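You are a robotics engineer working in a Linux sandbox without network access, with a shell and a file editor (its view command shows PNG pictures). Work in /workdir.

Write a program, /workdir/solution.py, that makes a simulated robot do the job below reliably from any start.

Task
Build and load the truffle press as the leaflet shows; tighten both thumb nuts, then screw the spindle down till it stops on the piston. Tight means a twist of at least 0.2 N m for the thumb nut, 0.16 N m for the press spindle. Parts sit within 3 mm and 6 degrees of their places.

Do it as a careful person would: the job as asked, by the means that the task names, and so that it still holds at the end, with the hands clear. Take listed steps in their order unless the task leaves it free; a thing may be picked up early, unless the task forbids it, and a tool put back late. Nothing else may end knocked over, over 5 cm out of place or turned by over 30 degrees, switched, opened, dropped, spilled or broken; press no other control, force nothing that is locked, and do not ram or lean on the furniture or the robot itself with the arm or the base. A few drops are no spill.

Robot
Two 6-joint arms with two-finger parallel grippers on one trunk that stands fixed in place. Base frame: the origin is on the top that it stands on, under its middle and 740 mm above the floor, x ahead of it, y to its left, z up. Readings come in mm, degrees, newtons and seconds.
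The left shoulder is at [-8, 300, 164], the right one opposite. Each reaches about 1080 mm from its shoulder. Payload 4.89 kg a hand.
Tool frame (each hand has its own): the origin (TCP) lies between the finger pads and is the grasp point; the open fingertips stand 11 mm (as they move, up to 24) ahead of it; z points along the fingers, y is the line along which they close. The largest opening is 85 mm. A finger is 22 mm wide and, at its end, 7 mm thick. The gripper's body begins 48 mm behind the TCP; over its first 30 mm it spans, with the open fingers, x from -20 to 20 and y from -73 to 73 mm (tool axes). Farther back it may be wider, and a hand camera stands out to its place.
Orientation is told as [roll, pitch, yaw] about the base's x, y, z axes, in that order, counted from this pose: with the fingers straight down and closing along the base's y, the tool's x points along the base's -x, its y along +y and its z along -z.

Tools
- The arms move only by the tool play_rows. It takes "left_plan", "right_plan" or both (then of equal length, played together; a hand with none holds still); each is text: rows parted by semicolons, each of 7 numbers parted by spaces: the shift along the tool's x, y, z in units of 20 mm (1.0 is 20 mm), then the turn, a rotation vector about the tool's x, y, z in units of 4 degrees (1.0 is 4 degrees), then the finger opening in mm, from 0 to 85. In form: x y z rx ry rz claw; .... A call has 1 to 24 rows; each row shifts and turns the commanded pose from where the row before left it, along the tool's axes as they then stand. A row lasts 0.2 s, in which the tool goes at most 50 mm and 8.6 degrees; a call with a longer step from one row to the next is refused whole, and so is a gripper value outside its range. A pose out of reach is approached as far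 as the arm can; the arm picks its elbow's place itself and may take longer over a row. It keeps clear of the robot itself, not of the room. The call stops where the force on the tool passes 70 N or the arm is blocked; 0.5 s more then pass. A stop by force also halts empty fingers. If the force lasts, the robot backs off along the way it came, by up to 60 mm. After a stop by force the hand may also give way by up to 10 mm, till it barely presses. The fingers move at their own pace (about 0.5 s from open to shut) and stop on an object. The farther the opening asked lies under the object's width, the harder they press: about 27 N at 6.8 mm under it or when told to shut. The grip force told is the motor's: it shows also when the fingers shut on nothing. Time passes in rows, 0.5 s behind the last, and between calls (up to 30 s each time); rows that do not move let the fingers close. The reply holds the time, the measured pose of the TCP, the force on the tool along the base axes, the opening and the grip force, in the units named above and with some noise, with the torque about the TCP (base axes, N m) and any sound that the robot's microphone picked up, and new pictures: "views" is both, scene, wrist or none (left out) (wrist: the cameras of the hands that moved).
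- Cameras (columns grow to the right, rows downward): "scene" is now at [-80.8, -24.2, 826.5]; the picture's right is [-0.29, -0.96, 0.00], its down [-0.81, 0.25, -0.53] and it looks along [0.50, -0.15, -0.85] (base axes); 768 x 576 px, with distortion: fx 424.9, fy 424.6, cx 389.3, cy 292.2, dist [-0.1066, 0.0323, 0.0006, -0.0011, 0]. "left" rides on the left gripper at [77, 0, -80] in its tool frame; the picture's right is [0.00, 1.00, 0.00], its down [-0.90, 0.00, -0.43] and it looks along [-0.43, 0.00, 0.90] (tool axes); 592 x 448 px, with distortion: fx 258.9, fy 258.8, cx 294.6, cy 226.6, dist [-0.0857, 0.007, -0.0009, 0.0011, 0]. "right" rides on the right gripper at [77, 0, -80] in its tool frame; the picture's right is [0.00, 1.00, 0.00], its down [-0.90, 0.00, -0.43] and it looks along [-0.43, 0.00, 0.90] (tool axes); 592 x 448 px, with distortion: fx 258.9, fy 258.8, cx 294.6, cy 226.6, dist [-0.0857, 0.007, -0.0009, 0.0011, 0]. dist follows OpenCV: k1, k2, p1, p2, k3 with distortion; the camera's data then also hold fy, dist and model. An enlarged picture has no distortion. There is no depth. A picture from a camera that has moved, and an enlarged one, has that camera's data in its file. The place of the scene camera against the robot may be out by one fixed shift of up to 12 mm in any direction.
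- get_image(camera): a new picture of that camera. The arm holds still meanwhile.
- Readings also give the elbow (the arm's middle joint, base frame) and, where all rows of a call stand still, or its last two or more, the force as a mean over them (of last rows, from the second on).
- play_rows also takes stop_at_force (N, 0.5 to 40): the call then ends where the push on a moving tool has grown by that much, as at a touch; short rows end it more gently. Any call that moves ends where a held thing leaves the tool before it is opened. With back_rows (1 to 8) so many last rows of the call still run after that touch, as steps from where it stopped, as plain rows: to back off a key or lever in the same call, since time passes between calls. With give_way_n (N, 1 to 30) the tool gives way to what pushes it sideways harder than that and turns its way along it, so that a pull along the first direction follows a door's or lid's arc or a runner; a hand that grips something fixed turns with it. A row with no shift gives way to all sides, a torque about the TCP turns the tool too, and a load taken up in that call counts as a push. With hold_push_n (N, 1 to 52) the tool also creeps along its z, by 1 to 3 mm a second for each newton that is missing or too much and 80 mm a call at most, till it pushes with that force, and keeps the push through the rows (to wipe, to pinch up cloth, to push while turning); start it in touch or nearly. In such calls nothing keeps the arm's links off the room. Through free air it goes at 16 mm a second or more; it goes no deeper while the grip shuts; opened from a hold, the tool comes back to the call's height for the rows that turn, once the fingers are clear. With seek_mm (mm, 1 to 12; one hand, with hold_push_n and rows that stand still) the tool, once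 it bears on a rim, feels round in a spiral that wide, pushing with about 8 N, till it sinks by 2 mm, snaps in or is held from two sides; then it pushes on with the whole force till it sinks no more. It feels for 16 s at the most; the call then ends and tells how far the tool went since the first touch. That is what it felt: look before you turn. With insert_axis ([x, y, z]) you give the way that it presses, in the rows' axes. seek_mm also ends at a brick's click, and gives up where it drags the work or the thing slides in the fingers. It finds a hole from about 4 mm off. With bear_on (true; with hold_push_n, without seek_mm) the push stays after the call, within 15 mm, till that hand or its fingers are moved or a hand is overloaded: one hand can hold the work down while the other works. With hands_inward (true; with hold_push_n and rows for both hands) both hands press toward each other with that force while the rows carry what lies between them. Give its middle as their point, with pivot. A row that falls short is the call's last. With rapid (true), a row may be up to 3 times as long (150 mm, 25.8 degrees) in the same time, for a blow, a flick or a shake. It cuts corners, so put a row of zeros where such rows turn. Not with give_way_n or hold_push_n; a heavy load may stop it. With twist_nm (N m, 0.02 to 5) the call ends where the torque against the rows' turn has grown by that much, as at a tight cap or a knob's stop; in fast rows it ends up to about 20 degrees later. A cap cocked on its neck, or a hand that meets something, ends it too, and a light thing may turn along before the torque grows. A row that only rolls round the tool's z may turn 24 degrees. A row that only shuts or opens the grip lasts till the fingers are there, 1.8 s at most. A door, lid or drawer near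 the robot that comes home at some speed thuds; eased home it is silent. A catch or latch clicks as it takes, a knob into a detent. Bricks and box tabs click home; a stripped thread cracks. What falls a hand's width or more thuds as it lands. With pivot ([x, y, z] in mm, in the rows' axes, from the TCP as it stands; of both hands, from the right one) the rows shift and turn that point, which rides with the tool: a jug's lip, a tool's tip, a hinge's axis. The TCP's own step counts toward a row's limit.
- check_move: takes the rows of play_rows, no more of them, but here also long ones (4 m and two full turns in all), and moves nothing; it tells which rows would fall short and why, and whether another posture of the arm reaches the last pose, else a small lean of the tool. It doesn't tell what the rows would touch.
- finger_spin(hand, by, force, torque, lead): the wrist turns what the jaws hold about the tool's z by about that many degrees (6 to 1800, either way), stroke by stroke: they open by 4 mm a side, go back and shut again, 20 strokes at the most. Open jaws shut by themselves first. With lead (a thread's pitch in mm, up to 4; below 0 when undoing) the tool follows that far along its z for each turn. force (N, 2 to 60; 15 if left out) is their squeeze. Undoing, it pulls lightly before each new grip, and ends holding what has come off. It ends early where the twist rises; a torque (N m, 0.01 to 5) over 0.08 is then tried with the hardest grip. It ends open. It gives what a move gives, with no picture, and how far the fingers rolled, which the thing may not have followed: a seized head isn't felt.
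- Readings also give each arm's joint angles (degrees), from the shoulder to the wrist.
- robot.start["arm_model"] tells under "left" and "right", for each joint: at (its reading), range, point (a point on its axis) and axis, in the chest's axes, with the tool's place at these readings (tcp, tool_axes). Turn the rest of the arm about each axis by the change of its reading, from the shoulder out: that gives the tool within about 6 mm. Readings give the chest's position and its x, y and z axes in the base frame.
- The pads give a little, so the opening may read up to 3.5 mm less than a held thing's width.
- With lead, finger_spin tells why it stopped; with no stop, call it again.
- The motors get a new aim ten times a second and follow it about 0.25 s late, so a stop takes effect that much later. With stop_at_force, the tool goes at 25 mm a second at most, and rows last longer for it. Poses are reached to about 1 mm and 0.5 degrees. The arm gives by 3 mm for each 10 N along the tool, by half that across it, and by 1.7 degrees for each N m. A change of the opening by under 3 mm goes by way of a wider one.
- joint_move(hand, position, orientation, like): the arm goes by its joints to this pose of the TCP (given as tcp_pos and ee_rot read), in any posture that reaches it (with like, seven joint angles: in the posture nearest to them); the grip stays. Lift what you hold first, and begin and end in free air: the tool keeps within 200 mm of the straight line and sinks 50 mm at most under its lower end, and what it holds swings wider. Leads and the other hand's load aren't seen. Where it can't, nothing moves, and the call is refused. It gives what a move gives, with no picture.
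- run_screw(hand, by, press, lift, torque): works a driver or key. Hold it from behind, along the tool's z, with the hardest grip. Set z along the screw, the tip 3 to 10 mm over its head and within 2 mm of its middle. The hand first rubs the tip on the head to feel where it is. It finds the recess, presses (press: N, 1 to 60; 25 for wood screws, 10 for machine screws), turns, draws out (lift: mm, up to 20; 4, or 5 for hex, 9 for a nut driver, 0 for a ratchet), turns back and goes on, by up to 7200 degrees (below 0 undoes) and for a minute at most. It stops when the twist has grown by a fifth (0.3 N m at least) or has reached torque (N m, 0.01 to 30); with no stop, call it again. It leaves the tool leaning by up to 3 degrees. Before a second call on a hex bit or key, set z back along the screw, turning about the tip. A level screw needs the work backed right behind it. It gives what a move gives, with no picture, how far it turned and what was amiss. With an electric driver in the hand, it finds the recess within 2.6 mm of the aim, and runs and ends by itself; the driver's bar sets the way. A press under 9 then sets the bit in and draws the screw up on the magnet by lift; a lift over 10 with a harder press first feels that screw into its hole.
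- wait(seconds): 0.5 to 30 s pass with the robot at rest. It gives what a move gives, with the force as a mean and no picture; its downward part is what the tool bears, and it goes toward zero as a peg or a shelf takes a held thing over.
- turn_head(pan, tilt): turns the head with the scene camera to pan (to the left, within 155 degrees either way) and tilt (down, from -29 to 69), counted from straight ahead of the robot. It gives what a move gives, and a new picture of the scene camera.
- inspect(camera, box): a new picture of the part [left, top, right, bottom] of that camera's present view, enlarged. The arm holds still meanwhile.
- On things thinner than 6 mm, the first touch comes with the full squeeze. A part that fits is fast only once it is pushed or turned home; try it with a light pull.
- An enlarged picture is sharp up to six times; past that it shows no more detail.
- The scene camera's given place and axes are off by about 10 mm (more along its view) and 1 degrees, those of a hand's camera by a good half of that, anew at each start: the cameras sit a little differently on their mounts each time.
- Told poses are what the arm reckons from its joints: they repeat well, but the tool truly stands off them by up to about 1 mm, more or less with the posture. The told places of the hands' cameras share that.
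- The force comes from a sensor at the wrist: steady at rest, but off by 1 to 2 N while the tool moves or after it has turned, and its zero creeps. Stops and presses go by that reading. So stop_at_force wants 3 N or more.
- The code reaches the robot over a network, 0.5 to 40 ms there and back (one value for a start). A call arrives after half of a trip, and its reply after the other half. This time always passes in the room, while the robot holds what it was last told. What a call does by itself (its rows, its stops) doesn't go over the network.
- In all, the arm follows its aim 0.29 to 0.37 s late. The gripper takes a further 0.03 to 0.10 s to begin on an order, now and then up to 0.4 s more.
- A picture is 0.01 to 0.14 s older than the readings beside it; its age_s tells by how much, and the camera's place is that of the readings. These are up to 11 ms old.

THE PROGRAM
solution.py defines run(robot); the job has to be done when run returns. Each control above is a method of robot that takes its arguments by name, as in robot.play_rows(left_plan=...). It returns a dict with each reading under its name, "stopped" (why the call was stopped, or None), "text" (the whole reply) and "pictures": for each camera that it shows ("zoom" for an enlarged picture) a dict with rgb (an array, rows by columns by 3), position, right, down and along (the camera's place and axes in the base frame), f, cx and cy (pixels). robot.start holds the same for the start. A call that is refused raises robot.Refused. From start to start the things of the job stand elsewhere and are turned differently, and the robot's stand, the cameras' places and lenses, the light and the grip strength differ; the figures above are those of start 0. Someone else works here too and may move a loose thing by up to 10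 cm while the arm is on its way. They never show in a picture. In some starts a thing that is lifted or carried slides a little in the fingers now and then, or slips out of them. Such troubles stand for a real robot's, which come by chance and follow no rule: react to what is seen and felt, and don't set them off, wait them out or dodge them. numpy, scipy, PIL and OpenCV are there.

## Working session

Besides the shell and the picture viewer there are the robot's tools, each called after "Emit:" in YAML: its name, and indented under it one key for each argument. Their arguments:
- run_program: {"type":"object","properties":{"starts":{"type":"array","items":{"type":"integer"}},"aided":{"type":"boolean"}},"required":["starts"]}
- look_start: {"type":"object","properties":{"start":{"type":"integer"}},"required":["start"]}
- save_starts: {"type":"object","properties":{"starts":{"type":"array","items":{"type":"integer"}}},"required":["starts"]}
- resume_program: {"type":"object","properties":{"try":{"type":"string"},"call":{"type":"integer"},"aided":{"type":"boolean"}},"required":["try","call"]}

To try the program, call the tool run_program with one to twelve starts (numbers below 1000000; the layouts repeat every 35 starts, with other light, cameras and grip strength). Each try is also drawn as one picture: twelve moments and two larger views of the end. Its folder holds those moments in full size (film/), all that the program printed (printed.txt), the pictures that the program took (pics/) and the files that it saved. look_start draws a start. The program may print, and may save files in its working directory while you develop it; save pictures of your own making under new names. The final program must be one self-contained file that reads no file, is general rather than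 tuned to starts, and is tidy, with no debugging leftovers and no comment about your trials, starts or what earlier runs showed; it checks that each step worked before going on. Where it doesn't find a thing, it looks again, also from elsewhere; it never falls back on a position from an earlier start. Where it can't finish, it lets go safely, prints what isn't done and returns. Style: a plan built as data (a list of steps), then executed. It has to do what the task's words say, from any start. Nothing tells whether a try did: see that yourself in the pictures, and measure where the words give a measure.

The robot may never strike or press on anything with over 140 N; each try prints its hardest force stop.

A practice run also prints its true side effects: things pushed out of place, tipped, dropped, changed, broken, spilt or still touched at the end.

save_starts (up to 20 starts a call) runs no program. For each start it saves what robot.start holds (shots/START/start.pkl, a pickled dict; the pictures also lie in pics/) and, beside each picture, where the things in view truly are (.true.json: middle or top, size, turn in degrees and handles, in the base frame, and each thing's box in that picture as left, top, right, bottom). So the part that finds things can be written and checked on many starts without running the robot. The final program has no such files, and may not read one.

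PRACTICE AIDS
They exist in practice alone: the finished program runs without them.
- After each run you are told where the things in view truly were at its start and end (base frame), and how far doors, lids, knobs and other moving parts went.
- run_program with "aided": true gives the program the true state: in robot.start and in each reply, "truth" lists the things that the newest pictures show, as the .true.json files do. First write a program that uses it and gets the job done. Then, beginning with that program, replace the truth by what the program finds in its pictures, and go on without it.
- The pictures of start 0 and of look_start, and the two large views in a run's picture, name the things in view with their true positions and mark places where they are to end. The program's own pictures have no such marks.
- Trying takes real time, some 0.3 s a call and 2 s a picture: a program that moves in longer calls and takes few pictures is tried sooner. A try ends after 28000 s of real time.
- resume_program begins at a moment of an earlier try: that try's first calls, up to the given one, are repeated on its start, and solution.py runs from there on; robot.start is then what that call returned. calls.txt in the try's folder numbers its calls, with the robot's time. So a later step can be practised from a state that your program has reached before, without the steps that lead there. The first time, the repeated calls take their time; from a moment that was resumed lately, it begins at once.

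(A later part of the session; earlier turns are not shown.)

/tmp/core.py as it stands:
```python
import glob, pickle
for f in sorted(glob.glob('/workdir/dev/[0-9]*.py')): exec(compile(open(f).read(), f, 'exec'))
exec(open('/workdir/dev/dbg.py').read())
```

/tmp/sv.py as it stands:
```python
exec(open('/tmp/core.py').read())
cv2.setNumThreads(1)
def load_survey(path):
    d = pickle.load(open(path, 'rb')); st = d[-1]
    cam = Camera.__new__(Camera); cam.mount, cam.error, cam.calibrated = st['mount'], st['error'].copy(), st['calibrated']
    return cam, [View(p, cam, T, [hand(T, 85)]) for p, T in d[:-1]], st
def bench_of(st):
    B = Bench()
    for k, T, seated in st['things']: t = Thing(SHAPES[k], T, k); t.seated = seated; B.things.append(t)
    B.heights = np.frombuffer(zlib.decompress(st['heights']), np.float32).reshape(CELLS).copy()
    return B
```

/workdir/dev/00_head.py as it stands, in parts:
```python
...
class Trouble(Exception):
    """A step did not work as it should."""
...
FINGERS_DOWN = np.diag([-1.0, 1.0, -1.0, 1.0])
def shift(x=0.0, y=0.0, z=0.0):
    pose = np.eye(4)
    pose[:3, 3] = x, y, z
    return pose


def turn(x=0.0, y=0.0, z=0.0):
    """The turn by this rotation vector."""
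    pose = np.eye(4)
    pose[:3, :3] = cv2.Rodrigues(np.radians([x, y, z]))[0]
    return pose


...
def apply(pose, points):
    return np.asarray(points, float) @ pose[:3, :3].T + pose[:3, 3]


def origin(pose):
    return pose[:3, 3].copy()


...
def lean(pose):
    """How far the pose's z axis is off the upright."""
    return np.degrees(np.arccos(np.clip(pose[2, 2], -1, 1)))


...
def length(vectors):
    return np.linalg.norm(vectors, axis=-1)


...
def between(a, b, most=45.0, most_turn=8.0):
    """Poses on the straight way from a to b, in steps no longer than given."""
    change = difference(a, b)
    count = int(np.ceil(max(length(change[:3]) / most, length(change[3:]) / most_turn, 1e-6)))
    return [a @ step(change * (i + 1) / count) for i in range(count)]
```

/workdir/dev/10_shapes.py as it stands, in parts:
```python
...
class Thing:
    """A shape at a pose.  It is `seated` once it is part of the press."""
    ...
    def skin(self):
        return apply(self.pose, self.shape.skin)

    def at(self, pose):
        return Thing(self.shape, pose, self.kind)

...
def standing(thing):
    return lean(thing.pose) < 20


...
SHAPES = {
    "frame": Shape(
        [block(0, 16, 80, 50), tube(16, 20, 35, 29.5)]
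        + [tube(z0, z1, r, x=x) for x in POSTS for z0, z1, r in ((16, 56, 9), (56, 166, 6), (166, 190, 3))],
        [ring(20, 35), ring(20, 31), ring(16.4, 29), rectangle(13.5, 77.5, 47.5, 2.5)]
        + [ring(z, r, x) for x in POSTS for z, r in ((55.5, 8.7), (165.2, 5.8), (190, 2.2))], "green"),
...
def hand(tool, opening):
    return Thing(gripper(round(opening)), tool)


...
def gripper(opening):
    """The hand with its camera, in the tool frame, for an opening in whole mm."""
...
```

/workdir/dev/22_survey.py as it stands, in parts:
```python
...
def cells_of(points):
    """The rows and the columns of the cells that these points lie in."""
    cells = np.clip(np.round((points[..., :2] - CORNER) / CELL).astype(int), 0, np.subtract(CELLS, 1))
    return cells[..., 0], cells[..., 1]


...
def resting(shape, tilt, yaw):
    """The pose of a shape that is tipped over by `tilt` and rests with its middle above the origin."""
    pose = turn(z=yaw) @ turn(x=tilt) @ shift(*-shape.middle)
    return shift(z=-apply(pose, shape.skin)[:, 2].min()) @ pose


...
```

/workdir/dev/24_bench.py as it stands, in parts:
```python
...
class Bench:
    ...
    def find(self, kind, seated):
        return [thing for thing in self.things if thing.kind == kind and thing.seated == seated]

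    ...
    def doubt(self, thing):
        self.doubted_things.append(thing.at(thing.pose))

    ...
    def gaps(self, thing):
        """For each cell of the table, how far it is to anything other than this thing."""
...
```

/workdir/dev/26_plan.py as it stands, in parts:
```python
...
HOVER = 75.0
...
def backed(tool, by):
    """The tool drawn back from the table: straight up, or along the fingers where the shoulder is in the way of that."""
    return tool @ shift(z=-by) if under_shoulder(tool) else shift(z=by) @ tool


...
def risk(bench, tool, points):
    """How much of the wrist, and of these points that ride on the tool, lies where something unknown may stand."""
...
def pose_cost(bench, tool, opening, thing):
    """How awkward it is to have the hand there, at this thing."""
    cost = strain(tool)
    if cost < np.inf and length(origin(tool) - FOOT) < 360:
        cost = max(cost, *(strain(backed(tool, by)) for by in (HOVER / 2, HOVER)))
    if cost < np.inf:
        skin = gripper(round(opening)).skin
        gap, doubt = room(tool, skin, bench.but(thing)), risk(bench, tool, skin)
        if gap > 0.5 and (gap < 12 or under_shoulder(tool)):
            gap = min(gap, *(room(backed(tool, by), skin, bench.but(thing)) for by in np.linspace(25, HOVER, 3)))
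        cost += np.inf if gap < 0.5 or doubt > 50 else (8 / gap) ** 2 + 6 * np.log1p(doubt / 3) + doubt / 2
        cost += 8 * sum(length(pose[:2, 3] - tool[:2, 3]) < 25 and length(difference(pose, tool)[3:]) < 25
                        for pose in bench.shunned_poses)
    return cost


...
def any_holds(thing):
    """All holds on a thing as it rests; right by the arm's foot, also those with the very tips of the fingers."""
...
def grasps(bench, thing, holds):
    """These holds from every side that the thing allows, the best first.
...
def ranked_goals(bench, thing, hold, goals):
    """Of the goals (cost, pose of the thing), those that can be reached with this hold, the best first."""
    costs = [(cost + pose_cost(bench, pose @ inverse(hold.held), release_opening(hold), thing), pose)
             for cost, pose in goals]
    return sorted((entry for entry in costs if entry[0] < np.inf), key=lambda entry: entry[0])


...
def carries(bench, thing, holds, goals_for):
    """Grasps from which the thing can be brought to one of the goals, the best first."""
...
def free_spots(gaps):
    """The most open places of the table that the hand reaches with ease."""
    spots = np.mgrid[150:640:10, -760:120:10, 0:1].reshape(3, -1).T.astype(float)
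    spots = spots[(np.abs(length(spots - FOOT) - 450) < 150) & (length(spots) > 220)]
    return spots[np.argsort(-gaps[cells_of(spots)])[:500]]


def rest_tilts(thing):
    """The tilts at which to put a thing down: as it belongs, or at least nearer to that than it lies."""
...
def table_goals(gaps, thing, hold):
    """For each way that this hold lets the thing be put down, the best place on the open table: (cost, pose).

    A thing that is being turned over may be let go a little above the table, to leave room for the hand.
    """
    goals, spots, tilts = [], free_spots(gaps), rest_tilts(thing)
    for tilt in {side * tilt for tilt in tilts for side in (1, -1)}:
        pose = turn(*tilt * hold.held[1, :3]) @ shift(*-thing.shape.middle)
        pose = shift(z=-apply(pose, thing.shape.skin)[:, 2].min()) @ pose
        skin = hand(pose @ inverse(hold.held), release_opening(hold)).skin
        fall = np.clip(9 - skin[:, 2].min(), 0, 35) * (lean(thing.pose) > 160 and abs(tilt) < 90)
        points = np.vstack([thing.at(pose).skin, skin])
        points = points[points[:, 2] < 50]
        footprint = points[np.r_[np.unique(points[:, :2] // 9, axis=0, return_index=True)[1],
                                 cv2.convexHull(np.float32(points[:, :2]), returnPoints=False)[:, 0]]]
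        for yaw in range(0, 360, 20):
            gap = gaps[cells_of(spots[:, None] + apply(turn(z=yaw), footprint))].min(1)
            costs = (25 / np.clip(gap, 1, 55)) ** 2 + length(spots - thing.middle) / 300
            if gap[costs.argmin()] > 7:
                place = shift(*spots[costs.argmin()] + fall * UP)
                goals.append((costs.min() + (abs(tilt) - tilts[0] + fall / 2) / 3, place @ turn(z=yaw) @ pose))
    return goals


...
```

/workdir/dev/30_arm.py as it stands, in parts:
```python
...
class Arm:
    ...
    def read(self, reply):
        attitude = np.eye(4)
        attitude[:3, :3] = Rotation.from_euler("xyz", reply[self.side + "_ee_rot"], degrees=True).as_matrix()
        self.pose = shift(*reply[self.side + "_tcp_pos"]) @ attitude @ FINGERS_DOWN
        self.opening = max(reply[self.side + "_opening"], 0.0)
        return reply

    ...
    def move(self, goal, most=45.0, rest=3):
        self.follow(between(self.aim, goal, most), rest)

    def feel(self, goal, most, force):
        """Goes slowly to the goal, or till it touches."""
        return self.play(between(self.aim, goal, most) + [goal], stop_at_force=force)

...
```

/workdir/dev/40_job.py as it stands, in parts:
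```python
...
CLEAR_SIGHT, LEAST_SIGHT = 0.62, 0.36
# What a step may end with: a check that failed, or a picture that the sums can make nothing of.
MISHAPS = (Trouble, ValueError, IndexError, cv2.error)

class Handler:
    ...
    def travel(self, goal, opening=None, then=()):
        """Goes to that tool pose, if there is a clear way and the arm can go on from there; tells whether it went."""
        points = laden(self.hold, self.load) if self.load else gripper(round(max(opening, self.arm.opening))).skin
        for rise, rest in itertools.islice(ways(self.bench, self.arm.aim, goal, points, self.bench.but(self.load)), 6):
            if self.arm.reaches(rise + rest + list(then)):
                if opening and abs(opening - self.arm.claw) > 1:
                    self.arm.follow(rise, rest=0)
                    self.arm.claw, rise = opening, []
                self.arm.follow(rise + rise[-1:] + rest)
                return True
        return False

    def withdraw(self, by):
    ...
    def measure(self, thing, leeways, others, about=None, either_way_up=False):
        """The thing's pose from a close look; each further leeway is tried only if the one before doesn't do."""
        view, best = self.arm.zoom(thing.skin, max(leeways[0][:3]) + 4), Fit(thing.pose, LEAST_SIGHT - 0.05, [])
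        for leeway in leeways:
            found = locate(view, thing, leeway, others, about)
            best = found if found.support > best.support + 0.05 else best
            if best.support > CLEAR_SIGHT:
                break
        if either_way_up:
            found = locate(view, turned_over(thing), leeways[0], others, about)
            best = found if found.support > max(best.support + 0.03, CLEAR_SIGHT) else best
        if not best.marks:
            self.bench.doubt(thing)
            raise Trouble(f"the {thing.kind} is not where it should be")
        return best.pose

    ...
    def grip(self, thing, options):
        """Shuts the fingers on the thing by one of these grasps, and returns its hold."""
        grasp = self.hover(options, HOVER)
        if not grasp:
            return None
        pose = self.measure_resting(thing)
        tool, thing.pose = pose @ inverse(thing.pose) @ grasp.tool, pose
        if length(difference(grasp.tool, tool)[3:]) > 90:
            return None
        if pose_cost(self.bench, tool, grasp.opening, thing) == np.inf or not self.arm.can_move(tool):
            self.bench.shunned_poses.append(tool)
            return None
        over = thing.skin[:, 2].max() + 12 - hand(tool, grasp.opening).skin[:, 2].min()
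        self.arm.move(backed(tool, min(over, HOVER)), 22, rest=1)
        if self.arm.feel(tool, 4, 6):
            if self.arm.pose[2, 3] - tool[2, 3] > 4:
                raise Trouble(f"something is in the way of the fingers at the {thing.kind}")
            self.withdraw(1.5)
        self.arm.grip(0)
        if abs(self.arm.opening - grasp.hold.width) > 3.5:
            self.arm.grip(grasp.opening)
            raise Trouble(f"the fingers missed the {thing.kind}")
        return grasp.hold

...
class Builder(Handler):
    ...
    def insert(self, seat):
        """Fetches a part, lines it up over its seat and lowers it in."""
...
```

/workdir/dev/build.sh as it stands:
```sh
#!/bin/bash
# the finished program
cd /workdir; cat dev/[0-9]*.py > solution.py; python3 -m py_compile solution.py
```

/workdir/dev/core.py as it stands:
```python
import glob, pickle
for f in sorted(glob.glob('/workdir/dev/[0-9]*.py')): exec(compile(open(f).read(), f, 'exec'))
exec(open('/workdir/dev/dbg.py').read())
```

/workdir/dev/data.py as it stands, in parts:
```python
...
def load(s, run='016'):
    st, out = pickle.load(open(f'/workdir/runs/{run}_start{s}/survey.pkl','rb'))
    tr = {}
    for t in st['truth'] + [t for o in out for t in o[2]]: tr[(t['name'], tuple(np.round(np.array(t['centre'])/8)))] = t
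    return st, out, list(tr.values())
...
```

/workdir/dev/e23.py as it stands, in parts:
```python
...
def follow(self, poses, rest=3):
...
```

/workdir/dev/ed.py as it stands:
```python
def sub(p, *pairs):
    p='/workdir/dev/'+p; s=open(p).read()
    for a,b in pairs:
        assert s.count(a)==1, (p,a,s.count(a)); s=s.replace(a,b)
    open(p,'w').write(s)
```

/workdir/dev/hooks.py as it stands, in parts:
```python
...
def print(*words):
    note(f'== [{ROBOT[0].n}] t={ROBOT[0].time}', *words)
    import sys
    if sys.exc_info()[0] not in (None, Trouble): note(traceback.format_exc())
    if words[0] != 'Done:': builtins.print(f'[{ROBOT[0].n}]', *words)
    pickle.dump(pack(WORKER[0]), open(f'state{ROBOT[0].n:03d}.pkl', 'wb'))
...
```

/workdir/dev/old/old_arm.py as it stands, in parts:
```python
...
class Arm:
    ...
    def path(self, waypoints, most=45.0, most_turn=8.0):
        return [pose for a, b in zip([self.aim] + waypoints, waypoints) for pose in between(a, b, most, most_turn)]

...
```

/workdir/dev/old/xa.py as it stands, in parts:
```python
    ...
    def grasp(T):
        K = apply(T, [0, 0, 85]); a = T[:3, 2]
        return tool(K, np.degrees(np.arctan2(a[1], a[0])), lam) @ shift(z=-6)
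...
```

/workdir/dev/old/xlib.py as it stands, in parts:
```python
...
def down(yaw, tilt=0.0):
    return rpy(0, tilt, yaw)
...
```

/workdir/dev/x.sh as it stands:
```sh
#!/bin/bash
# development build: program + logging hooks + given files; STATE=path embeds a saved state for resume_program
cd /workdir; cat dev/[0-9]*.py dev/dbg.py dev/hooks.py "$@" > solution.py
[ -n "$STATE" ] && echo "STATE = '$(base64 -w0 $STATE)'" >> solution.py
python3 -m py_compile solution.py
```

```bash
cd /workdir; cat > /tmp/e.py <<'EOF'
import sys; sys.path.insert(0,'/workdir/dev')
from ed import sub
sub('26_plan.py',
 ('''    A thing that is being turned over may be let go a little above the table, to leave room for the hand.
    """
    goals, spots, tilts = [], free_spots(gaps), rest_tilts(thing)
    for tilt in {side * tilt for tilt in tilts for side in (1, -1)}:
        pose = turn(*tilt * hold.held[1, :3]) @ shift(*-thing.shape.middle)
''', '''    A thing that is being turned over may be let go a little above the table, to leave room for the hand.
    Where an upright hand has it, it may also just be moved as it lies.
    """
    goals, spots, tilts = [], free_spots(gaps), rest_tilts(thing)
    prices = {tilt: (tilt - tilts[0]) / 3 for tilt in tilts}
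    if lean(thing.pose) > max(tilts) + 45 and thing.pose[2, :3] @ hold.held[2, :3] < -0.96:
        prices[lean(thing.pose)] = lean(thing.pose) / 8
    for tilt in {side * tilt for tilt in prices for side in (1, -1)}:
        pose = turn(*tilt * hold.held[1, :3]) @ shift(*-thing.shape.middle)
'''),
 ('''        for yaw in range(0, 360, 20):
            gap = gaps[cells_of(spots[:, None] + apply(turn(z=yaw), footprint))].min(1)
            costs = (25 / np.clip(gap, 1, 55)) ** 2 + length(spots - thing.middle) / 300
''', '''        wanted = 25 if standing(thing) else 60
        for yaw in range(0, 360, 20):
            gap = gaps[cells_of(spots[:, None] + apply(turn(z=yaw), footprint))].min(1)
            costs = (wanted / np.clip(gap, 1, 2.2 * wanted)) ** 2 + length(spots - thing.middle) / 300
'''),
 ("costs.min() + (abs(tilt) - tilts[0] + fall / 2) / 3,", "costs.min() + prices[abs(tilt)] + fall / 6,"))
sub('40_job.py',
 ("""            self.bench.doubt(thing)
            raise Trouble(f"the hand can't""", """            if not grasps(self.bench, thing, any_holds(thing)):
                self.bench.doubt(thing)
            raise Trouble(f"the hand can't"""),
 ("""            best = found if found.support > max(best.support + 0.03, CLEAR_SIGHT) else best
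""", """            # A nut's underside shows nearly all the edges of its top too, so a draw means that it is upside down.
            bonus = (thing.kind == "nut") * (0.15 if standing(thing) else -0.15)
            best = found if found.support + bonus > max(best.support + 0.03, CLEAR_SIGHT - 0.07) else best
"""),
 ("""                self.arm.follow(rise + rise[-1:] + rest)
                return True
        return False
""", """                self.approach(rise + rise[-1:] + rest, points)
                return True
        return False

    def approach(self, poses, points, rest=3):
        \"\"\"Runs through the poses, but feels its way down where these points on the tool might meet something unknown.\"\"\"
        unsure = len(list(itertools.takewhile(lambda tool: risk(self.bench, tool, points) > 2, poses[::-1])))
        self.arm.follow(poses[:len(poses) - unsure], rest)
        if unsure and self.arm.feel(poses[-1], 5, 6):
            raise Trouble("something is in the hand's way")
"""),
 ("""        self.arm.move(backed(tool, min(over, HOVER)), 22, rest=1)
""", """        self.approach(between(self.arm.aim, backed(tool, min(over, HOVER)), 22), gripper(round(grasp.opening)).skin, 1)
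"""))
EOF
python3 /tmp/e.py; cat /tmp/t67.py | head -30
```

```text
exec(open('/tmp/sv.py').read())
import time
st = pickle.load(open('runs/031_start0/state430.pkl','rb')); B = bench_of(st)
die = B.find('die', False)[0]; B.things.remove(die)
for kind, tilt in (('die',180),('nut',180),('nut',90),('cup',180),('cup',90),('piston',180),('piston',90),('piston',128),('crossbar',180),('crossbar',90),('holder',180),('barrel',180),('barrel',90),('spindle',180)):
    t0=time.time(); th = Thing(SHAPES[kind], shift(230,-130,0) @ resting(SHAPES[kind], tilt, 30), kind); B.things.append(th)
    gaps = B.gaps(th); G = carries(B, th, any_holds(th), lambda h: table_goals(gaps, th, h))
    out = []
    for g in G[:2]:
        c, p = ranked_goals(B, th, g.hold, table_goals(gaps, th, g.hold))[0]
        out.append(f'pick {lean(g.tool @ FINGERS_DOWN):.0f} put {lean(p @ inverse(g.hold.held) @ FINGERS_DOWN):.0f} tilt {lean(p):.0f} fall {th.at(p).skin[:,2].min():.0f} cost {g.cost:.0f}+{c:.0f}')
    print(kind, tilt, len(G), out, f'{time.time()-t0:.0f}s'); B.things.remove(th)
# the stuck poses
for f in ('031_start4/state688','031_start4/state691','031_start18/state050'):
    st = pickle.load(open(f'runs/{f}.pkl','rb')); B = bench_of(st); a = st['aim']; print(f, origin(a), margins(a))
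    print([len(list(itertools.islice(ways(B, a, tool_pose([s,r,330,0,90,o]), gripper(85).skin, B.things),6))) for s,r,o in LOOKOUTS])
```

```bash
cd /workdir; ls runs/033_start42/state*.pkl runs/033_start53/state*.pkl runs/033_start39/state*.pkl | sed 's/runs.033_//; s/.pkl//' | tr '\n' ' '; cat > /tmp/t75.py <<'EOF'
exec(open('/tmp/sv.py').read())
def report(B, th):
    t0=time.time(); gaps = B.gaps(th); G = carries(B, th, any_holds(th), lambda h: table_goals(gaps, th, h)); out=[]
    for g in G[:3]:
        c, p = ranked_goals(B, th, g.hold, table_goals(gaps, th, g.hold))[0]
        out.append(f'pick {lean(g.tool @ FINGERS_DOWN):.0f} put {lean(p @ inverse(g.hold.held) @ FINGERS_DOWN):.0f} tilt {lean(p):.0f} fall {th.at(p).skin[:,2].min():.0f} at {np.round(origin(p)[:2])} cost {g.cost:.0f}+{c:.0f} risk {risk(B,g.tool,gripper(round(g.opening)).skin):.0f}')
    print(th.kind, round(lean(th.pose)), len(G), out, f'{time.time()-t0:.0f}s', flush=True)
for f,k in (('033_start42/state364','barrel'),('033_start53/state549','piston'),('033_start39/state722','crossbar'),('033_start39/state497','piston')):
    B = bench_of(pickle.load(open(f'runs/{f}.pkl','rb'))); report(B, B.find(k,False)[0])
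B = bench_of(pickle.load(open('runs/031_start0/state430.pkl','rb'))); B.things.remove(B.find('die', False)[0])
for kind, tilt in (('die',180),('nut',180),('nut',90),('cup',180),('cup',90),('piston',180),('piston',128),('crossbar',180),('holder',180),('barrel',180),('barrel',90),('spindle',180)):
    th = Thing(SHAPES[kind], shift(230,-130,0) @ resting(SHAPES[kind], tilt, 30), kind); B.things.append(th); report(B, th); B.things.remove(th)
EOF
python3 /tmp/t75.py | cut -c1-260
```

```text
start39/state003 start39/state034 start39/state047 start39/state101 start39/state1072 start39/state115 start39/state164 start39/state178 start39/state228 start39/state242 start39/state331 start39/state381 start39/state394 start39/state443 start39/state456 start39/state497 start39/state595 start39/state610 start39/state722 start39/state764 start39/state806 start39/state848 start39/state863 start39/state912 start39/state926 start39/state976 start39/state991 start42/state003 start42/state053 start42/state066 start42/state1001 start42/state1015 start42/state1082 start42/state1096 start42/state1148 start42/state1333 start42/state149 start42/state163 start42/state230 start42/state244 start42/state312 start42/state326 start42/state364 start42/state406 start42/state463 start42/state516 start42/state532 start42/state600 start42/state614 start42/state697 start42/state711 start42/state763 start42/state815 start42/state865 start42/state917 start42/state933 start53/state003 start53/state034 start53/state047 start53/state1087 start53/state111 start53/state126 start53/state175 start53/state189 start53/state239 start53/state253 start53/state351 start53/state365 start53/state430 start53/state445 start53/state549 start53/state602 start53/state654 start53/state706 start53/state722 start53/state789 start53/state804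 start53/state872 start53/state886 start53/state954 start53/state968 barrel 92 30 ['pick 2 put 2 tilt 92 fall 0 at [186. 148.] cost 14+17 risk 9', 'pick 12 put 12 tilt 92 fall 0 at [186. 148.] cost 15+17 risk 9', 'pick 32 put 60 tilt 0 fall 0 at [200. 110.] cost 28+4 risk 23'] 10s
piston 169 31 ['pick 13 put 9 tilt 169 fall 0 at [ 418. -311.] cost 18+27 risk 0', 'pick 16 put 9 tilt 169 fall 0 at [ 418. -311.] cost 19+27 risk 0', 'pick 18 put 9 tilt 169 fall 0 at [ 418. -311.] cost 21+27 risk 1'] 31s
crossbar 0 31 ['pick 0 put 0 tilt 0 fall 0 at [ 550. -450.] cost 21+2 risk 12', 'pick 0 put 0 tilt 0 fall 0 at [ 550. -450.] cost 21+2 risk 16', 'pick 0 put 0 tilt 0 fall 0 at [ 550. -450.] cost 23+2 risk 18'] 9s
piston 89 31 ['pick 29 put 40 tilt 20 fall -0 at [207.  67.] cost 24+11 risk 13', 'pick 29 put 40 tilt 20 fall -0 at [207.  67.] cost 24+11 risk 16', 'pick 19 put 50 tilt 20 fall -0 at [207.  67.] cost 24+13 risk 13'] 17s
die 180 31 ['pick 60 put 50 tilt 70 fall 5 at [ 180. -132.] cost 8+27 risk 0', 'pick 60 put 50 tilt 70 fall 5 at [ 180. -132.] cost 8+27 risk 0', 'pick 60 put 50 tilt 70 fall 5 at [ 180. -132.] cost 8+27 risk 0'] 24s
nut 180 31 ['pick 60 put 50 tilt 70 fall 14 at [ 180. -132.] cost 8+28 risk 0', 'pick 60 put 50 tilt 70 fall 14 at [ 180. -132.] cost 8+28 risk 0', 'pick 60 put 50 tilt 70 fall 14 at [ 180. -132.] cost 8+28 risk 0'] 25s
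nut 90 11 ['pick 30 put 60 tilt 0 fall 0 at [ 180. -140.] cost 5+3 risk 0', 'pick 40 put 50 tilt 0 fall 0 at [ 180. -140.] cost 7+3 risk 0', 'pick 10 put 60 tilt 20 fall 0 at [ 180. -137.] cost 3+8 risk 0'] 15s
cup 180 31 ['pick 60 put 50 tilt 70 fall 0 at [ 180. -118.] cost 5+25 risk 0', 'pick 60 put 50 tilt 70 fall 0 at [ 180. -118.] cost 5+25 risk 0', 'pick 60 put 50 tilt 70 fall 0 at [ 180. -118.] cost 5+25 risk 0'] 30s
cup 90 26 ['pick 40 put 50 tilt 0 fall 0 at [ 180. -140.] cost 5+2 risk 0', 'pick 30 put 60 tilt 0 fall 0 at [ 180. -140.] cost 4+5 risk 0', 'pick 10 put 60 tilt 20 fall 0 at [ 180. -136.] cost 2+8 risk 0'] 36s
piston 180 31 ['pick 60 put 50 tilt 70 fall 7 at [ 180. -129.] cost 5+27 risk 0', 'pick 60 put 50 tilt 70 fall 7 at [ 180. -129.] cost 5+27 risk 0', 'pick 60 put 50 tilt 70 fall 7 at [ 180. -129.] cost 5+27 risk 0'] 25s
piston 128 14 ['pick 0 put 0 tilt 128 fall 0 at [ 184. -113.] cost 1+17 risk 0', 'pick 0 put 0 tilt 128 fall 0 at [ 184. -113.] cost 1+17 risk 0', 'pick 10 put 10 tilt 128 fall 0 at [ 182. -115.] cost 2+17 risk 0'] 49s
crossbar 180 31 ['pick 60 put 60 tilt 60 fall 0 at [236. -90.] cost 6+22 risk 0', 'pick 60 put 60 tilt 60 fall 0 at [ 170. -134.] cost 11+21 risk 3', 'pick 50 put 60 tilt 70 fall 0 at [ 170. -133.] cost 9+25 risk 0'] 98s
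holder 180 31 ['pick 60 put 60 tilt 60 fall 0 at [228. -90.] cost 5+22 risk 0', 'pick 60 put 60 tilt 60 fall 0 at [228. -90.] cost 8+22 risk 0', 'pick 50 put 60 tilt 70 fall 0 at [ 170. -132.] cost 8+24 risk 0'] 74s
barrel 180 31 ['pick 70 put 20 tilt 90 fall 0 at [200. -60.] cost 2+1 risk 0', 'pick 70 put 20 tilt 90 fall 0 at [200. -60.] cost 3+1 risk 0', 'pick 70 put 20 tilt 90 fall 0 at [200. -60.] cost 3+1 risk 0'] 4s
barrel 90 12 ['pick 30 put 60 tilt 0 fall 0 at [210. -90.] cost 4+1 risk 0', 'pick 20 put 70 tilt 0 fall 0 at [ 180. -140.] cost 3+2 risk 0', 'pick 30 put 60 tilt 0 fall 0 at [ 180. -130.] cost 4+1 risk 0'] 8s
spindle 180 31 ['pick 60 put 43 tilt 77 fall 0 at [184. -56.] cost 6+1 risk 0', 'pick 60 put 43 tilt 77 fall 0 at [184. -56.] cost 6+1 risk 0', 'pick 60 put 43 tilt 77 fall 0 at [184. -56.] cost 6+1 risk 0'] 7s
```

```bash
cd /workdir; cat > /tmp/e.py <<'EOF'
import sys; sys.path.insert(0,'/workdir/dev')
from ed import sub
sub('26_plan.py',
 ('''    Where an upright hand has it, it may also just be moved as it lies.
''', '''    If it was hemmed in and the hand is upright, it may also just be moved as it lies.
'''),
 ('''    if lean(thing.pose) > max(tilts) + 45 and thing.pose[2, :3] @ hold.held[2, :3] < -0.96:
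        prices[lean(thing.pose)] = lean(thing.pose) / 8
''', '''    if not standing(thing) and gaps[cells_of(thing.middle)] < 110 and thing.pose[2, :3] @ hold.held[2, :3] < -0.96:
        prices.setdefault(lean(thing.pose), max(prices.values()) + 8)
'''),
 ("np.mgrid[150:640:10, -760:120:10, 0:1]", "np.mgrid[150:640:10, -730:80:10, 0:1]"))
EOF
python3 /tmp/e.py; sed -i "s/^for kind, tilt in .*/for kind, tilt in (('piston',128),('spindle',77),('barrel',180)):/" /tmp/t75.py; python3 /tmp/t75.py | cut -c1-200
```

```text
barrel 92 30 ['pick 32 put 60 tilt 0 fall 0 at [260.   0.] cost 28+3 risk 23', 'pick 32 put 60 tilt 0 fall 0 at [260.   0.] cost 30+3 risk 22', 'pick 2 put 2 tilt 92 fall 0 at [236. -38.] cost 14+21 r
piston 169 31 ['pick 13 put 9 tilt 169 fall 0 at [ 418. -311.] cost 18+44 risk 0', 'pick 16 put 9 tilt 169 fall 0 at [ 418. -311.] cost 19+44 risk 0', 'pick 43 put 40 tilt 90 fall 0 at [ 424. -331.] c
crossbar 0 31 ['pick 0 put 0 tilt 0 fall 0 at [ 550. -450.] cost 21+2 risk 12', 'pick 0 put 0 tilt 0 fall 0 at [ 550. -450.] cost 21+2 risk 16', 'pick 0 put 0 tilt 0 fall 0 at [ 550. -450.] cost 23+2 
piston 89 31 ['pick 29 put 40 tilt 20 fall -0 at [207.  67.] cost 24+11 risk 13', 'pick 29 put 40 tilt 20 fall -0 at [207.  67.] cost 24+11 risk 16', 'pick 19 put 50 tilt 20 fall -0 at [207.  67.] cos
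piston 128 14 ['pick 40 put 53 tilt 35 fall 0 at [ 180. -133.] cost 7+13 risk 0', 'pick 30 put 63 tilt 35 fall 0 at [ 180. -133.] cost 5+15 risk 0', 'pick 20 put 58 tilt 50 fall -0 at [ 180. -131.] co
spindle 77 21 ['pick 0 put 0 tilt 77 fall 0 at [246. -92.] cost 1+1 risk 0', 'pick 0 put 0 tilt 77 fall -0 at [246. -92.] cost 1+1 risk 0', 'pick 10 put 10 tilt 77 fall 0 at [256. -92.] cost 2+1 risk 
barrel 180 31 ['pick 70 put 20 tilt 90 fall 0 at [200. -60.] cost 2+1 risk 0', 'pick 70 put 20 tilt 90 fall 0 at [200. -60.] cost 3+1 risk 0', 'pick 70 put 20 tilt 90 fall 0 at [200. -60.] cost 3+1 ri
```

```bash
cd /workdir; cat > /tmp/e.py <<'EOF'
import sys; sys.path.insert(0,'/workdir/dev')
from ed import sub
sub('26_plan.py',
 ("6 * np.log1p(doubt / 3) + doubt / 2", "6 * np.log1p(doubt / 3) + max(doubt / 2, 1.5 * doubt - 14)"))
sub('40_job.py', ("MISHAPS = (Trouble, ValueError, IndexError, cv2.error)", "MISHAPS = (Trouble, ValueError, LookupError, cv2.error)"))
EOF
python3 /tmp/e.py; dev/build.sh; python3 -m pyflakes solution.py 2>&1 | head; python3 - <<'EOF'
import re, ast, collections
src=open('/workdir/solution.py').read()
t=ast.parse(src)
names=[n.name for n in ast.walk(t) if isinstance(n,(ast.FunctionDef,ast.ClassDef))]+[x.id for n in t.body if isinstance(n,ast.Assign) for y in n.targets for x in ast.walk(y) if isinstance(x,ast.Name)]
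for n in set(names):
    if len(re.findall(r'\b'+n+r'\b',src))<2: print('unused',n)
print('dups',[k for k,v in collections.Counter([n.name for n in t.body if isinstance(n,(ast.FunctionDef,ast.ClassDef))]).items() if v>1])
print(max(len(l) for l in src.split('\n')), sum(len(l)>120 for l in src.split('\n')), len(src.split('\n')))
EOF
dev/x.sh
```

```text
python3.13: No module named pyflakes
unused run
dups []
130 19 1837
```

Emit:
run_program:
  starts: [74,88,89,36,48,50]
  aided: true

```text
start 74: the program ran to its end; ended at 1035 s after 334 calls; force stops 0; side effects: none; picture: runs/034_start74/film.png
truly, at the start (base frame, mm): press frame middle [390.0, -255.0, 95.0], turned -90.0 degrees; catch cup middle [235.0, -204.0, 13.0], turned -156.0 degrees; die holder middle [380.0, -91.0, 9.0], turned 10.0 degrees; brass die middle [224.0, -65.0, 8.0], turned 106.0 degrees; press barrel middle [495.0, -346.0, 40.0], turned -49.0 degrees; chilled paste roll middle [610.0, -11.0, 29.0], turned -107.0 degrees; press piston middle [495.0, -232.0, 12.0], turned -102.0 degrees; press crossbar middle [409.0, -493.0, 7.0], turned -4.0 degrees; thumb nut middle [399.0, -434.0, 8.0], turned 101.0 degrees; thumb nut middle [345.0, -367.0, 8.0], turned 104.0 degrees; press spindle middle [279.0, -417.0, 16.0], turned 164.0 degrees; fountain auger middle [450.0, 35.0, 88.0], turned -90.0 degrees; auger holder middle [450.0, 35.0, 30.0], turned -90.0 degrees; fountain tower middle [428.0, 135.0, 70.0], turned -90.0 degrees; small white board middle [523.0, -70.0, 2.0], turned -90.0 degrees; medium fountain tier middle [325.0, 45.0, 15.0], turned -90.0 degrees
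truly, at the end (base frame, mm): press frame middle [389.0, -254.0, 95.0], turned -90.0 degrees; catch cup middle [389.0, -254.0, 29.0], turned -34.0 degrees; die holder middle [389.0, -254.0, 65.0], turned 90.0 degrees; brass die middle [389.0, -253.0, 68.0], turned -136.0 degrees; press barrel middle [389.0, -253.0, 104.0], turned 32.0 degrees; chilled paste roll middle [391.0, -254.0, 105.0], turned -86.0 degrees; press piston middle [389.0, -253.0, 146.0], turned -162.0 degrees; press crossbar middle [389.0, -254.0, 173.0], turned -89.0 degrees; thumb nut middle [389.0, -306.0, 188.0], turned -28.0 degrees; thumb nut middle [389.0, -202.0, 188.0], turned -69.0 degrees; press spindle middle [389.0, -254.0, 205.0], turned 58.0 degrees; fountain base middle [353.0, 270.0, 41.0], turned -90.0 degrees; fountain tower middle [428.0, 135.0, 70.0], turned -90.0 degrees; leaflet middle [689.0, 270.0, 133.0], turned -90.0 degrees; spindle holder middle [460.0, -425.0, 20.0], turned -90.0 degrees; small fountain tier middle [265.0, 150.0, 13.0], turned -90.0 degrees
cpu 81 steps 16

start 88: the program ran to its end; ended at 1886 s after 916 calls; force stops 0; side effects: none; picture: runs/034_start88/film.png
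truly, at the start (base frame, mm): press frame middle [514.0, -210.0, 95.0], turned -77.0 degrees; catch cup middle [245.0, -277.0, 13.0], turned 23.0 degrees; die holder middle [379.0, -92.0, 9.0], turned 89.0 degrees; brass die middle [174.0, -171.0, 8.0], turned 80.0 degrees; press barrel middle [524.0, 65.0, 40.0], turned 15.0 degrees; chilled paste roll middle [371.0, -212.0, 29.0], turned 178.0 degrees; press crossbar middle [356.0, -478.0, 7.0], turned 48.0 degrees; thumb nut middle [313.0, -145.0, 8.0], turned -21.0 degrees; thumb nut middle [284.0, -196.0, 8.0], turned -3.0 degrees; press spindle middle [523.0, -486.0, 16.0], turned 154.0 degrees; fountain auger middle [450.0, 35.0, 88.0], turned -90.0 degrees; spindle holder middle [460.0, -425.0, 20.0], turned -90.0 degrees; auger holder middle [450.0, 35.0, 30.0], turned -90.0 degrees; small white board middle [523.0, -70.0, 2.0], turned -90.0 degrees; fountain tower middle [428.0, 135.0, 70.0], turned -90.0 degrees; leaflet middle [694.0, -255.0, 133.0], turned -90.0 degrees
truly, at the end (base frame, mm): press frame middle [514.0, -211.0, 95.0], turned -77.0 degrees; catch cup middle [515.0, -210.0, 29.0], turned -141.0 degrees; die holder middle [514.0, -211.0, 65.0], turned 103.0 degrees; brass die middle [515.0, -211.0, 68.0], turned 179.0 degrees; press barrel middle [514.0, -211.0, 104.0], turned 53.0 degrees; chilled paste roll middle [514.0, -209.0, 105.0], turned -110.0 degrees; press piston middle [514.0, -210.0, 146.0], turned -138.0 degrees; press crossbar middle [514.0, -211.0, 173.0], turned -77.0 degrees; thumb nut middle [526.0, -261.0, 188.0], turned -145.0 degrees; thumb nut middle [206.0, -431.0, 14.0], turned -121.0 degrees; press spindle middle [523.0, -486.0, 16.0], turned 154.0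 degrees; fountain base middle [353.0, 270.0, 41.0], turned -90.0 degrees; fountain auger middle [450.0, 35.0, 88.0], turned -90.0 degrees; leaflet middle [694.0, -255.0, 133.0], turned -90.0 degrees; fountain tower middle [428.0, 135.0, 70.0], turned -90.0 degrees; small white board middle [523.0, -70.0, 2.0], turned -90.0 degrees
[103] Trouble: what the hand held has slipped out
[168] Trouble: what the hand held has slipped out
[209] Trouble: something is in the way of the fingers at the barrel
[274] Trouble: what the hand held has slipped out
[402] Trouble: what the hand held has slipped out
[499] Trouble: what the hand held has slipped out
[538] Trouble: the nut is not where it should be
[597] Trouble: the nut is not where it should be
[661] Trouble: the nut is not to be seen
[724] Trouble: the nut is not to be seen
[787] Trouble: the nut is not to be seen
[850] Trouble: the nut is not to be seen
[913] Trouble: the nut is not to be seen
[913] Giving up, as the nut is not to be seen. Not done: second thumb nut on its stud; second thumb nut tight; spindle in the crossbar; spindle down on the piston
cpu 354 steps 12

start 89: the program ran to its end; ended at 1192 s after 462 calls; force stops 0; side effects: none; picture: runs/034_start89/film.png
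truly, at the start (base frame, mm): press frame middle [425.0, -500.0, 95.0], turned 2.0 degrees; catch cup middle [209.0, -389.0, 13.0], turned -155.0 degrees; die holder middle [244.0, -302.0, 9.0], turned 4.0 degrees; brass die middle [178.0, -504.0, 8.0], turned -59.0 degrees; press barrel middle [409.0, -250.0, 40.0], turned 97.0 degrees; chilled paste roll middle [296.0, -378.0, 29.0], turned 66.0 degrees; press piston middle [122.0, -689.0, 12.0], turned 17.0 degrees; press crossbar middle [344.0, -637.0, 7.0], turned -78.0 degrees; thumb nut middle [307.0, -471.0, 8.0], turned 94.0 degrees; thumb nut middle [560.0, -544.0, 8.0], turned -59.0 degrees; press spindle middle [444.0, -669.0, 16.0], turned -80.0 degrees; fountain auger middle [450.0, -165.0, 88.0], turned -90.0 degrees; fountain tower middle [428.0, -65.0, 70.0], turned -90.0 degrees; auger holder middle [450.0, -165.0, 30.0], turned -90.0 degrees; fountain base middle [353.0, 70.0, 41.0], turned -90.0 degrees; leaflet middle [689.0, 70.0, 133.0], turned -90.0 degrees
truly, at the end (base frame, mm): press frame middle [425.0, -499.0, 95.0], turned 2.0 degrees; die holder middle [425.0, -499.0, 65.0], turned 2.0 degrees; press barrel middle [426.0, -499.0, 104.0], turned 99.0 degrees; chilled paste roll middle [426.0, -500.0, 105.0], turned 58.0 degrees; press piston middle [426.0, -499.0, 146.0], turned -71.0 degrees; press crossbar middle [425.0, -499.0, 173.0], turned 1.0 degrees; thumb nut middle [477.0, -498.0, 188.0], turned 72.0 degrees; thumb nut middle [373.0, -500.0, 188.0], turned -92.0 degrees; press spindle middle [425.0, -499.0, 205.0], turned 17.0 degrees; spindle holder middle [460.0, -625.0, 20.0], turned -90.0 degrees; leaflet middle [696.0, -480.0, 133.0], turned -90.0 degrees
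[134] Trouble: what the hand held has slipped out
[179] Trouble: what the hand held has slipped out
cpu 122 steps 16

start 36: the program ran to its end; ended at 1142 s after 429 calls; force stops 0; side effects: none; picture: runs/034_start36/film.png
truly, at the start (base frame, mm): press frame middle [201.0, -433.0, 95.0], turned 96.0 degrees; catch cup middle [413.0, -276.0, 13.0], turned 47.0 degrees; die holder middle [364.0, -140.0, 9.0], turned -4.0 degrees; brass die middle [211.0, -11.0, 8.0], turned -167.0 degrees; press barrel middle [289.0, -263.0, 40.0], turned 148.0 degrees; chilled paste roll middle [580.0, 8.0, 29.0], turned -66.0 degrees; press piston middle [372.0, -358.0, 12.0], turned -75.0 degrees; press crossbar middle [497.0, -225.0, 7.0], turned 91.0 degrees; thumb nut middle [311.0, -378.0, 8.0], turned -43.0 degrees; thumb nut middle [169.0, -112.0, 8.0], turned -87.0 degrees; press spindle middle [171.0, -270.0, 16.0], turned -150.0 degrees; fountain auger middle [450.0, 35.0, 88.0], turned -90.0 degrees; spindle holder middle [460.0, -425.0, 20.0], turned -90.0 degrees; small white board middle [523.0, -70.0, 2.0], turned -90.0 degrees; auger holder middle [450.0, 35.0, 30.0], turned -90.0 degrees; fountain tower middle [428.0, 135.0, 70.0], turned -90.0 degrees
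truly, at the end (base frame, mm): press frame middle [355.0, -406.0, 95.0], turned 97.0 degrees; catch cup middle [356.0, -407.0, 29.0], turned 85.0 degrees; die holder middle [355.0, -406.0, 65.0], turned 97.0 degrees; press barrel middle [356.0, -405.0, 104.0], turned -115.0 degrees; chilled paste roll middle [357.0, -406.0, 105.0], turned 24.0 degrees; press piston middle [356.0, -405.0, 146.0], turned -128.0 degrees; press crossbar middle [355.0, -407.0, 173.0], turned 97.0 degrees; thumb nut middle [362.0, -458.0, 188.0], turned -173.0 degrees; thumb nut middle [349.0, -355.0, 188.0], turned -29.0 degrees; press spindle middle [355.0, -407.0, 205.0], turned 159.0 degrees; fountain base middle [353.0, 270.0, 41.0], turned -90.0 degrees; fountain tower middle [428.0, 135.0, 70.0], turned -90.0 degrees; spindle holder middle [460.0, -425.0, 20.0], turned -90.0 degrees; leaflet middle [689.0, 270.0, 133.0], turned -90.0 degrees; small fountain tier middle [265.0, 150.0, 13.0], turned -90.0 degrees
cpu 138 steps 16

start 48: the program ran to its end; ended at 1264 s after 474 calls; force stops 0; side effects: none; picture: runs/034_start48/film.png
truly, at the start (base frame, mm): press frame middle [350.0, -285.0, 95.0], turned -171.0 degrees; catch cup middle [494.0, 57.0, 13.0], turned 90.0 degrees; die holder middle [263.0, -101.0, 9.0], turned -43.0 degrees; brass die middle [52.0, -103.0, 8.0], turned -14.0 degrees; press barrel middle [496.0, -168.0, 40.0], turned -71.0 degrees; chilled paste roll middle [505.0, -94.0, 33.0], turned 16.0 degrees; press piston middle [289.0, -407.0, 12.0], turned -54.0 degrees; press crossbar middle [183.0, -256.0, 7.0], turned -90.0 degrees; thumb nut middle [482.0, -274.0, 8.0], turned 74.0 degrees; thumb nut middle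 [152.0, -368.0, 8.0], turned -164.0 degrees; press spindle middle [257.0, -510.0, 16.0], turned 53.0 degrees; gift box lid middle [380.0, -735.0, 30.0], turned -90.0 degrees; fountain auger middle [400.0, 35.0, 88.0], turned -90.0 degrees; leaflet middle [647.0, -270.0, 133.0], turned -92.0 degrees; small white board middle [473.0, -70.0, 2.0], turned -90.0 degrees; auger holder middle [400.0, 35.0, 30.0], turned -90.0 degrees
truly, at the end (base frame, mm): press frame middle [350.0, -285.0, 95.0], turned -172.0 degrees; catch cup middle [350.0, -285.0, 29.0], turned 59.0 degrees; die holder middle [349.0, -285.0, 65.0], turned -172.0 degrees; press barrel middle [350.0, -285.0, 104.0], turned -114.0 degrees; chilled paste roll middle [349.0, -283.0, 105.0], turned 18.0 degrees; press piston middle [351.0, -285.0, 146.0], turned 94.0 degrees; press crossbar middle [350.0, -285.0, 173.0], turned -172.0 degrees; thumb nut middle [298.0, -292.0, 188.0], turned 18.0 degrees; thumb nut middle [401.0, -277.0, 188.0], turned -88.0 degrees; press spindle middle [350.0, -285.0, 205.0], turned 29.0 degrees; fountain base middle [303.0, 270.0, 41.0], turned -90.0 degrees; leaflet middle [639.0, 270.0, 133.0], turned -90.0 degrees; fountain tower middle [378.0, 135.0, 70.0], turned -90.0 degrees; spindle holder middle [410.0, -425.0, 20.0], turned -90.0 degrees; leaflet middle [647.0, -270.0, 133.0], turned -92.0 degrees; small fountain tier middle [215.0, 150.0, 13.0], turned -90.0 degrees
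[60] Trouble: the holder is not where it should be
cpu 136 steps 16

start 50: the program ran to its end; ended at 2014 s after 804 calls; force stops 0; side effects: fo medium was pushed out of place; fo medium was dropped, not set down; picture: runs/034_start50/film.png
truly, at the start (base frame, mm): press frame middle [368.0, -342.0, 95.0], turned -178.0 degrees; catch cup middle [215.0, -199.0, 13.0], turned -107.0 degrees; die holder middle [376.0, -134.0, 9.0], turned 93.0 degrees; brass die middle [171.0, -376.0, 8.0], turned -2.0 degrees; press barrel middle [485.0, -204.0, 40.0], turned -96.0 degrees; chilled paste roll middle [354.0, -236.0, 29.0], turned -7.0 degrees; press piston middle [116.0, -205.0, 12.0], turned 154.0 degrees; press crossbar middle [398.0, -547.0, 7.0], turned -177.0 degrees; thumb nut middle [186.0, -444.0, 8.0], turned 57.0 degrees; thumb nut middle [207.0, -280.0, 8.0], turned -148.0 degrees; press spindle middle [509.0, -368.0, 22.0], turned -96.0 degrees; fountain auger middle [400.0, -15.0, 88.0], turned -90.0 degrees; gift box lid middle [380.0, -785.0, 30.0], turned -90.0 degrees; auger holder middle [400.0, -15.0, 30.0], turned -90.0 degrees; small white board middle [473.0, -120.0, 2.0], turned -90.0 degrees; fountain tower middle [378.0, 85.0, 70.0], turned -90.0 degrees
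truly, at the end (base frame, mm): press frame middle [370.0, -342.0, 95.0], turned -179.0 degrees; catch cup middle [370.0, -342.0, 29.0], turned -115.0 degrees; die holder middle [370.0, -343.0, 65.0], turned 1.0 degrees; brass die middle [369.0, -343.0, 68.0], turned 20.0 degrees; press barrel middle [370.0, -343.0, 104.0], turned -94.0 degrees; chilled paste roll middle [369.0, -341.0, 105.0], turned 114.0 degrees; press piston middle [371.0, -343.0, 146.0], turned 154.0 degrees; press crossbar middle [369.0, -342.0, 173.0], turned -178.0 degrees; thumb nut middle [422.0, -341.0, 188.0], turned -53.0 degrees; thumb nut middle [318.0, -343.0, 188.0], turned -144.0 degrees; press spindle middle [509.0, -368.0, 22.0], turned -96.0 degrees; fountain base middle [303.0, 220.0, 41.0], turned -90.0 degrees; medium fountain tier middle [270.0, -309.0, 24.0], turned 163.0 degrees; leaflet middle [639.0, 220.0, 133.0], turned -90.0 degrees; spindle holder middle [410.0, -475.0, 20.0], turned -90.0 degrees; leaflet middle [647.0, -323.0, 133.0], turned -91.0 degrees
[343] Trouble: the nut does not get tight
[409] Trouble: the hand can't get at the spindle
[443] Trouble: the hand can't get at the spindle
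[474] Trouble: the hand can't get at the spindle
[573] Trouble: the spindle is not to be seen
[630] Trouble: the spindle is not to be seen
[687] Trouble: the spindle is not to be seen
[744] Trouble: the spindle is not to be seen
[801] Trouble: the spindle is not to be seen
[801] Giving up, as the spindle is not to be seen. Not done: spindle in the crossbar; spindle down on the piston
cpu 233 steps 14
```

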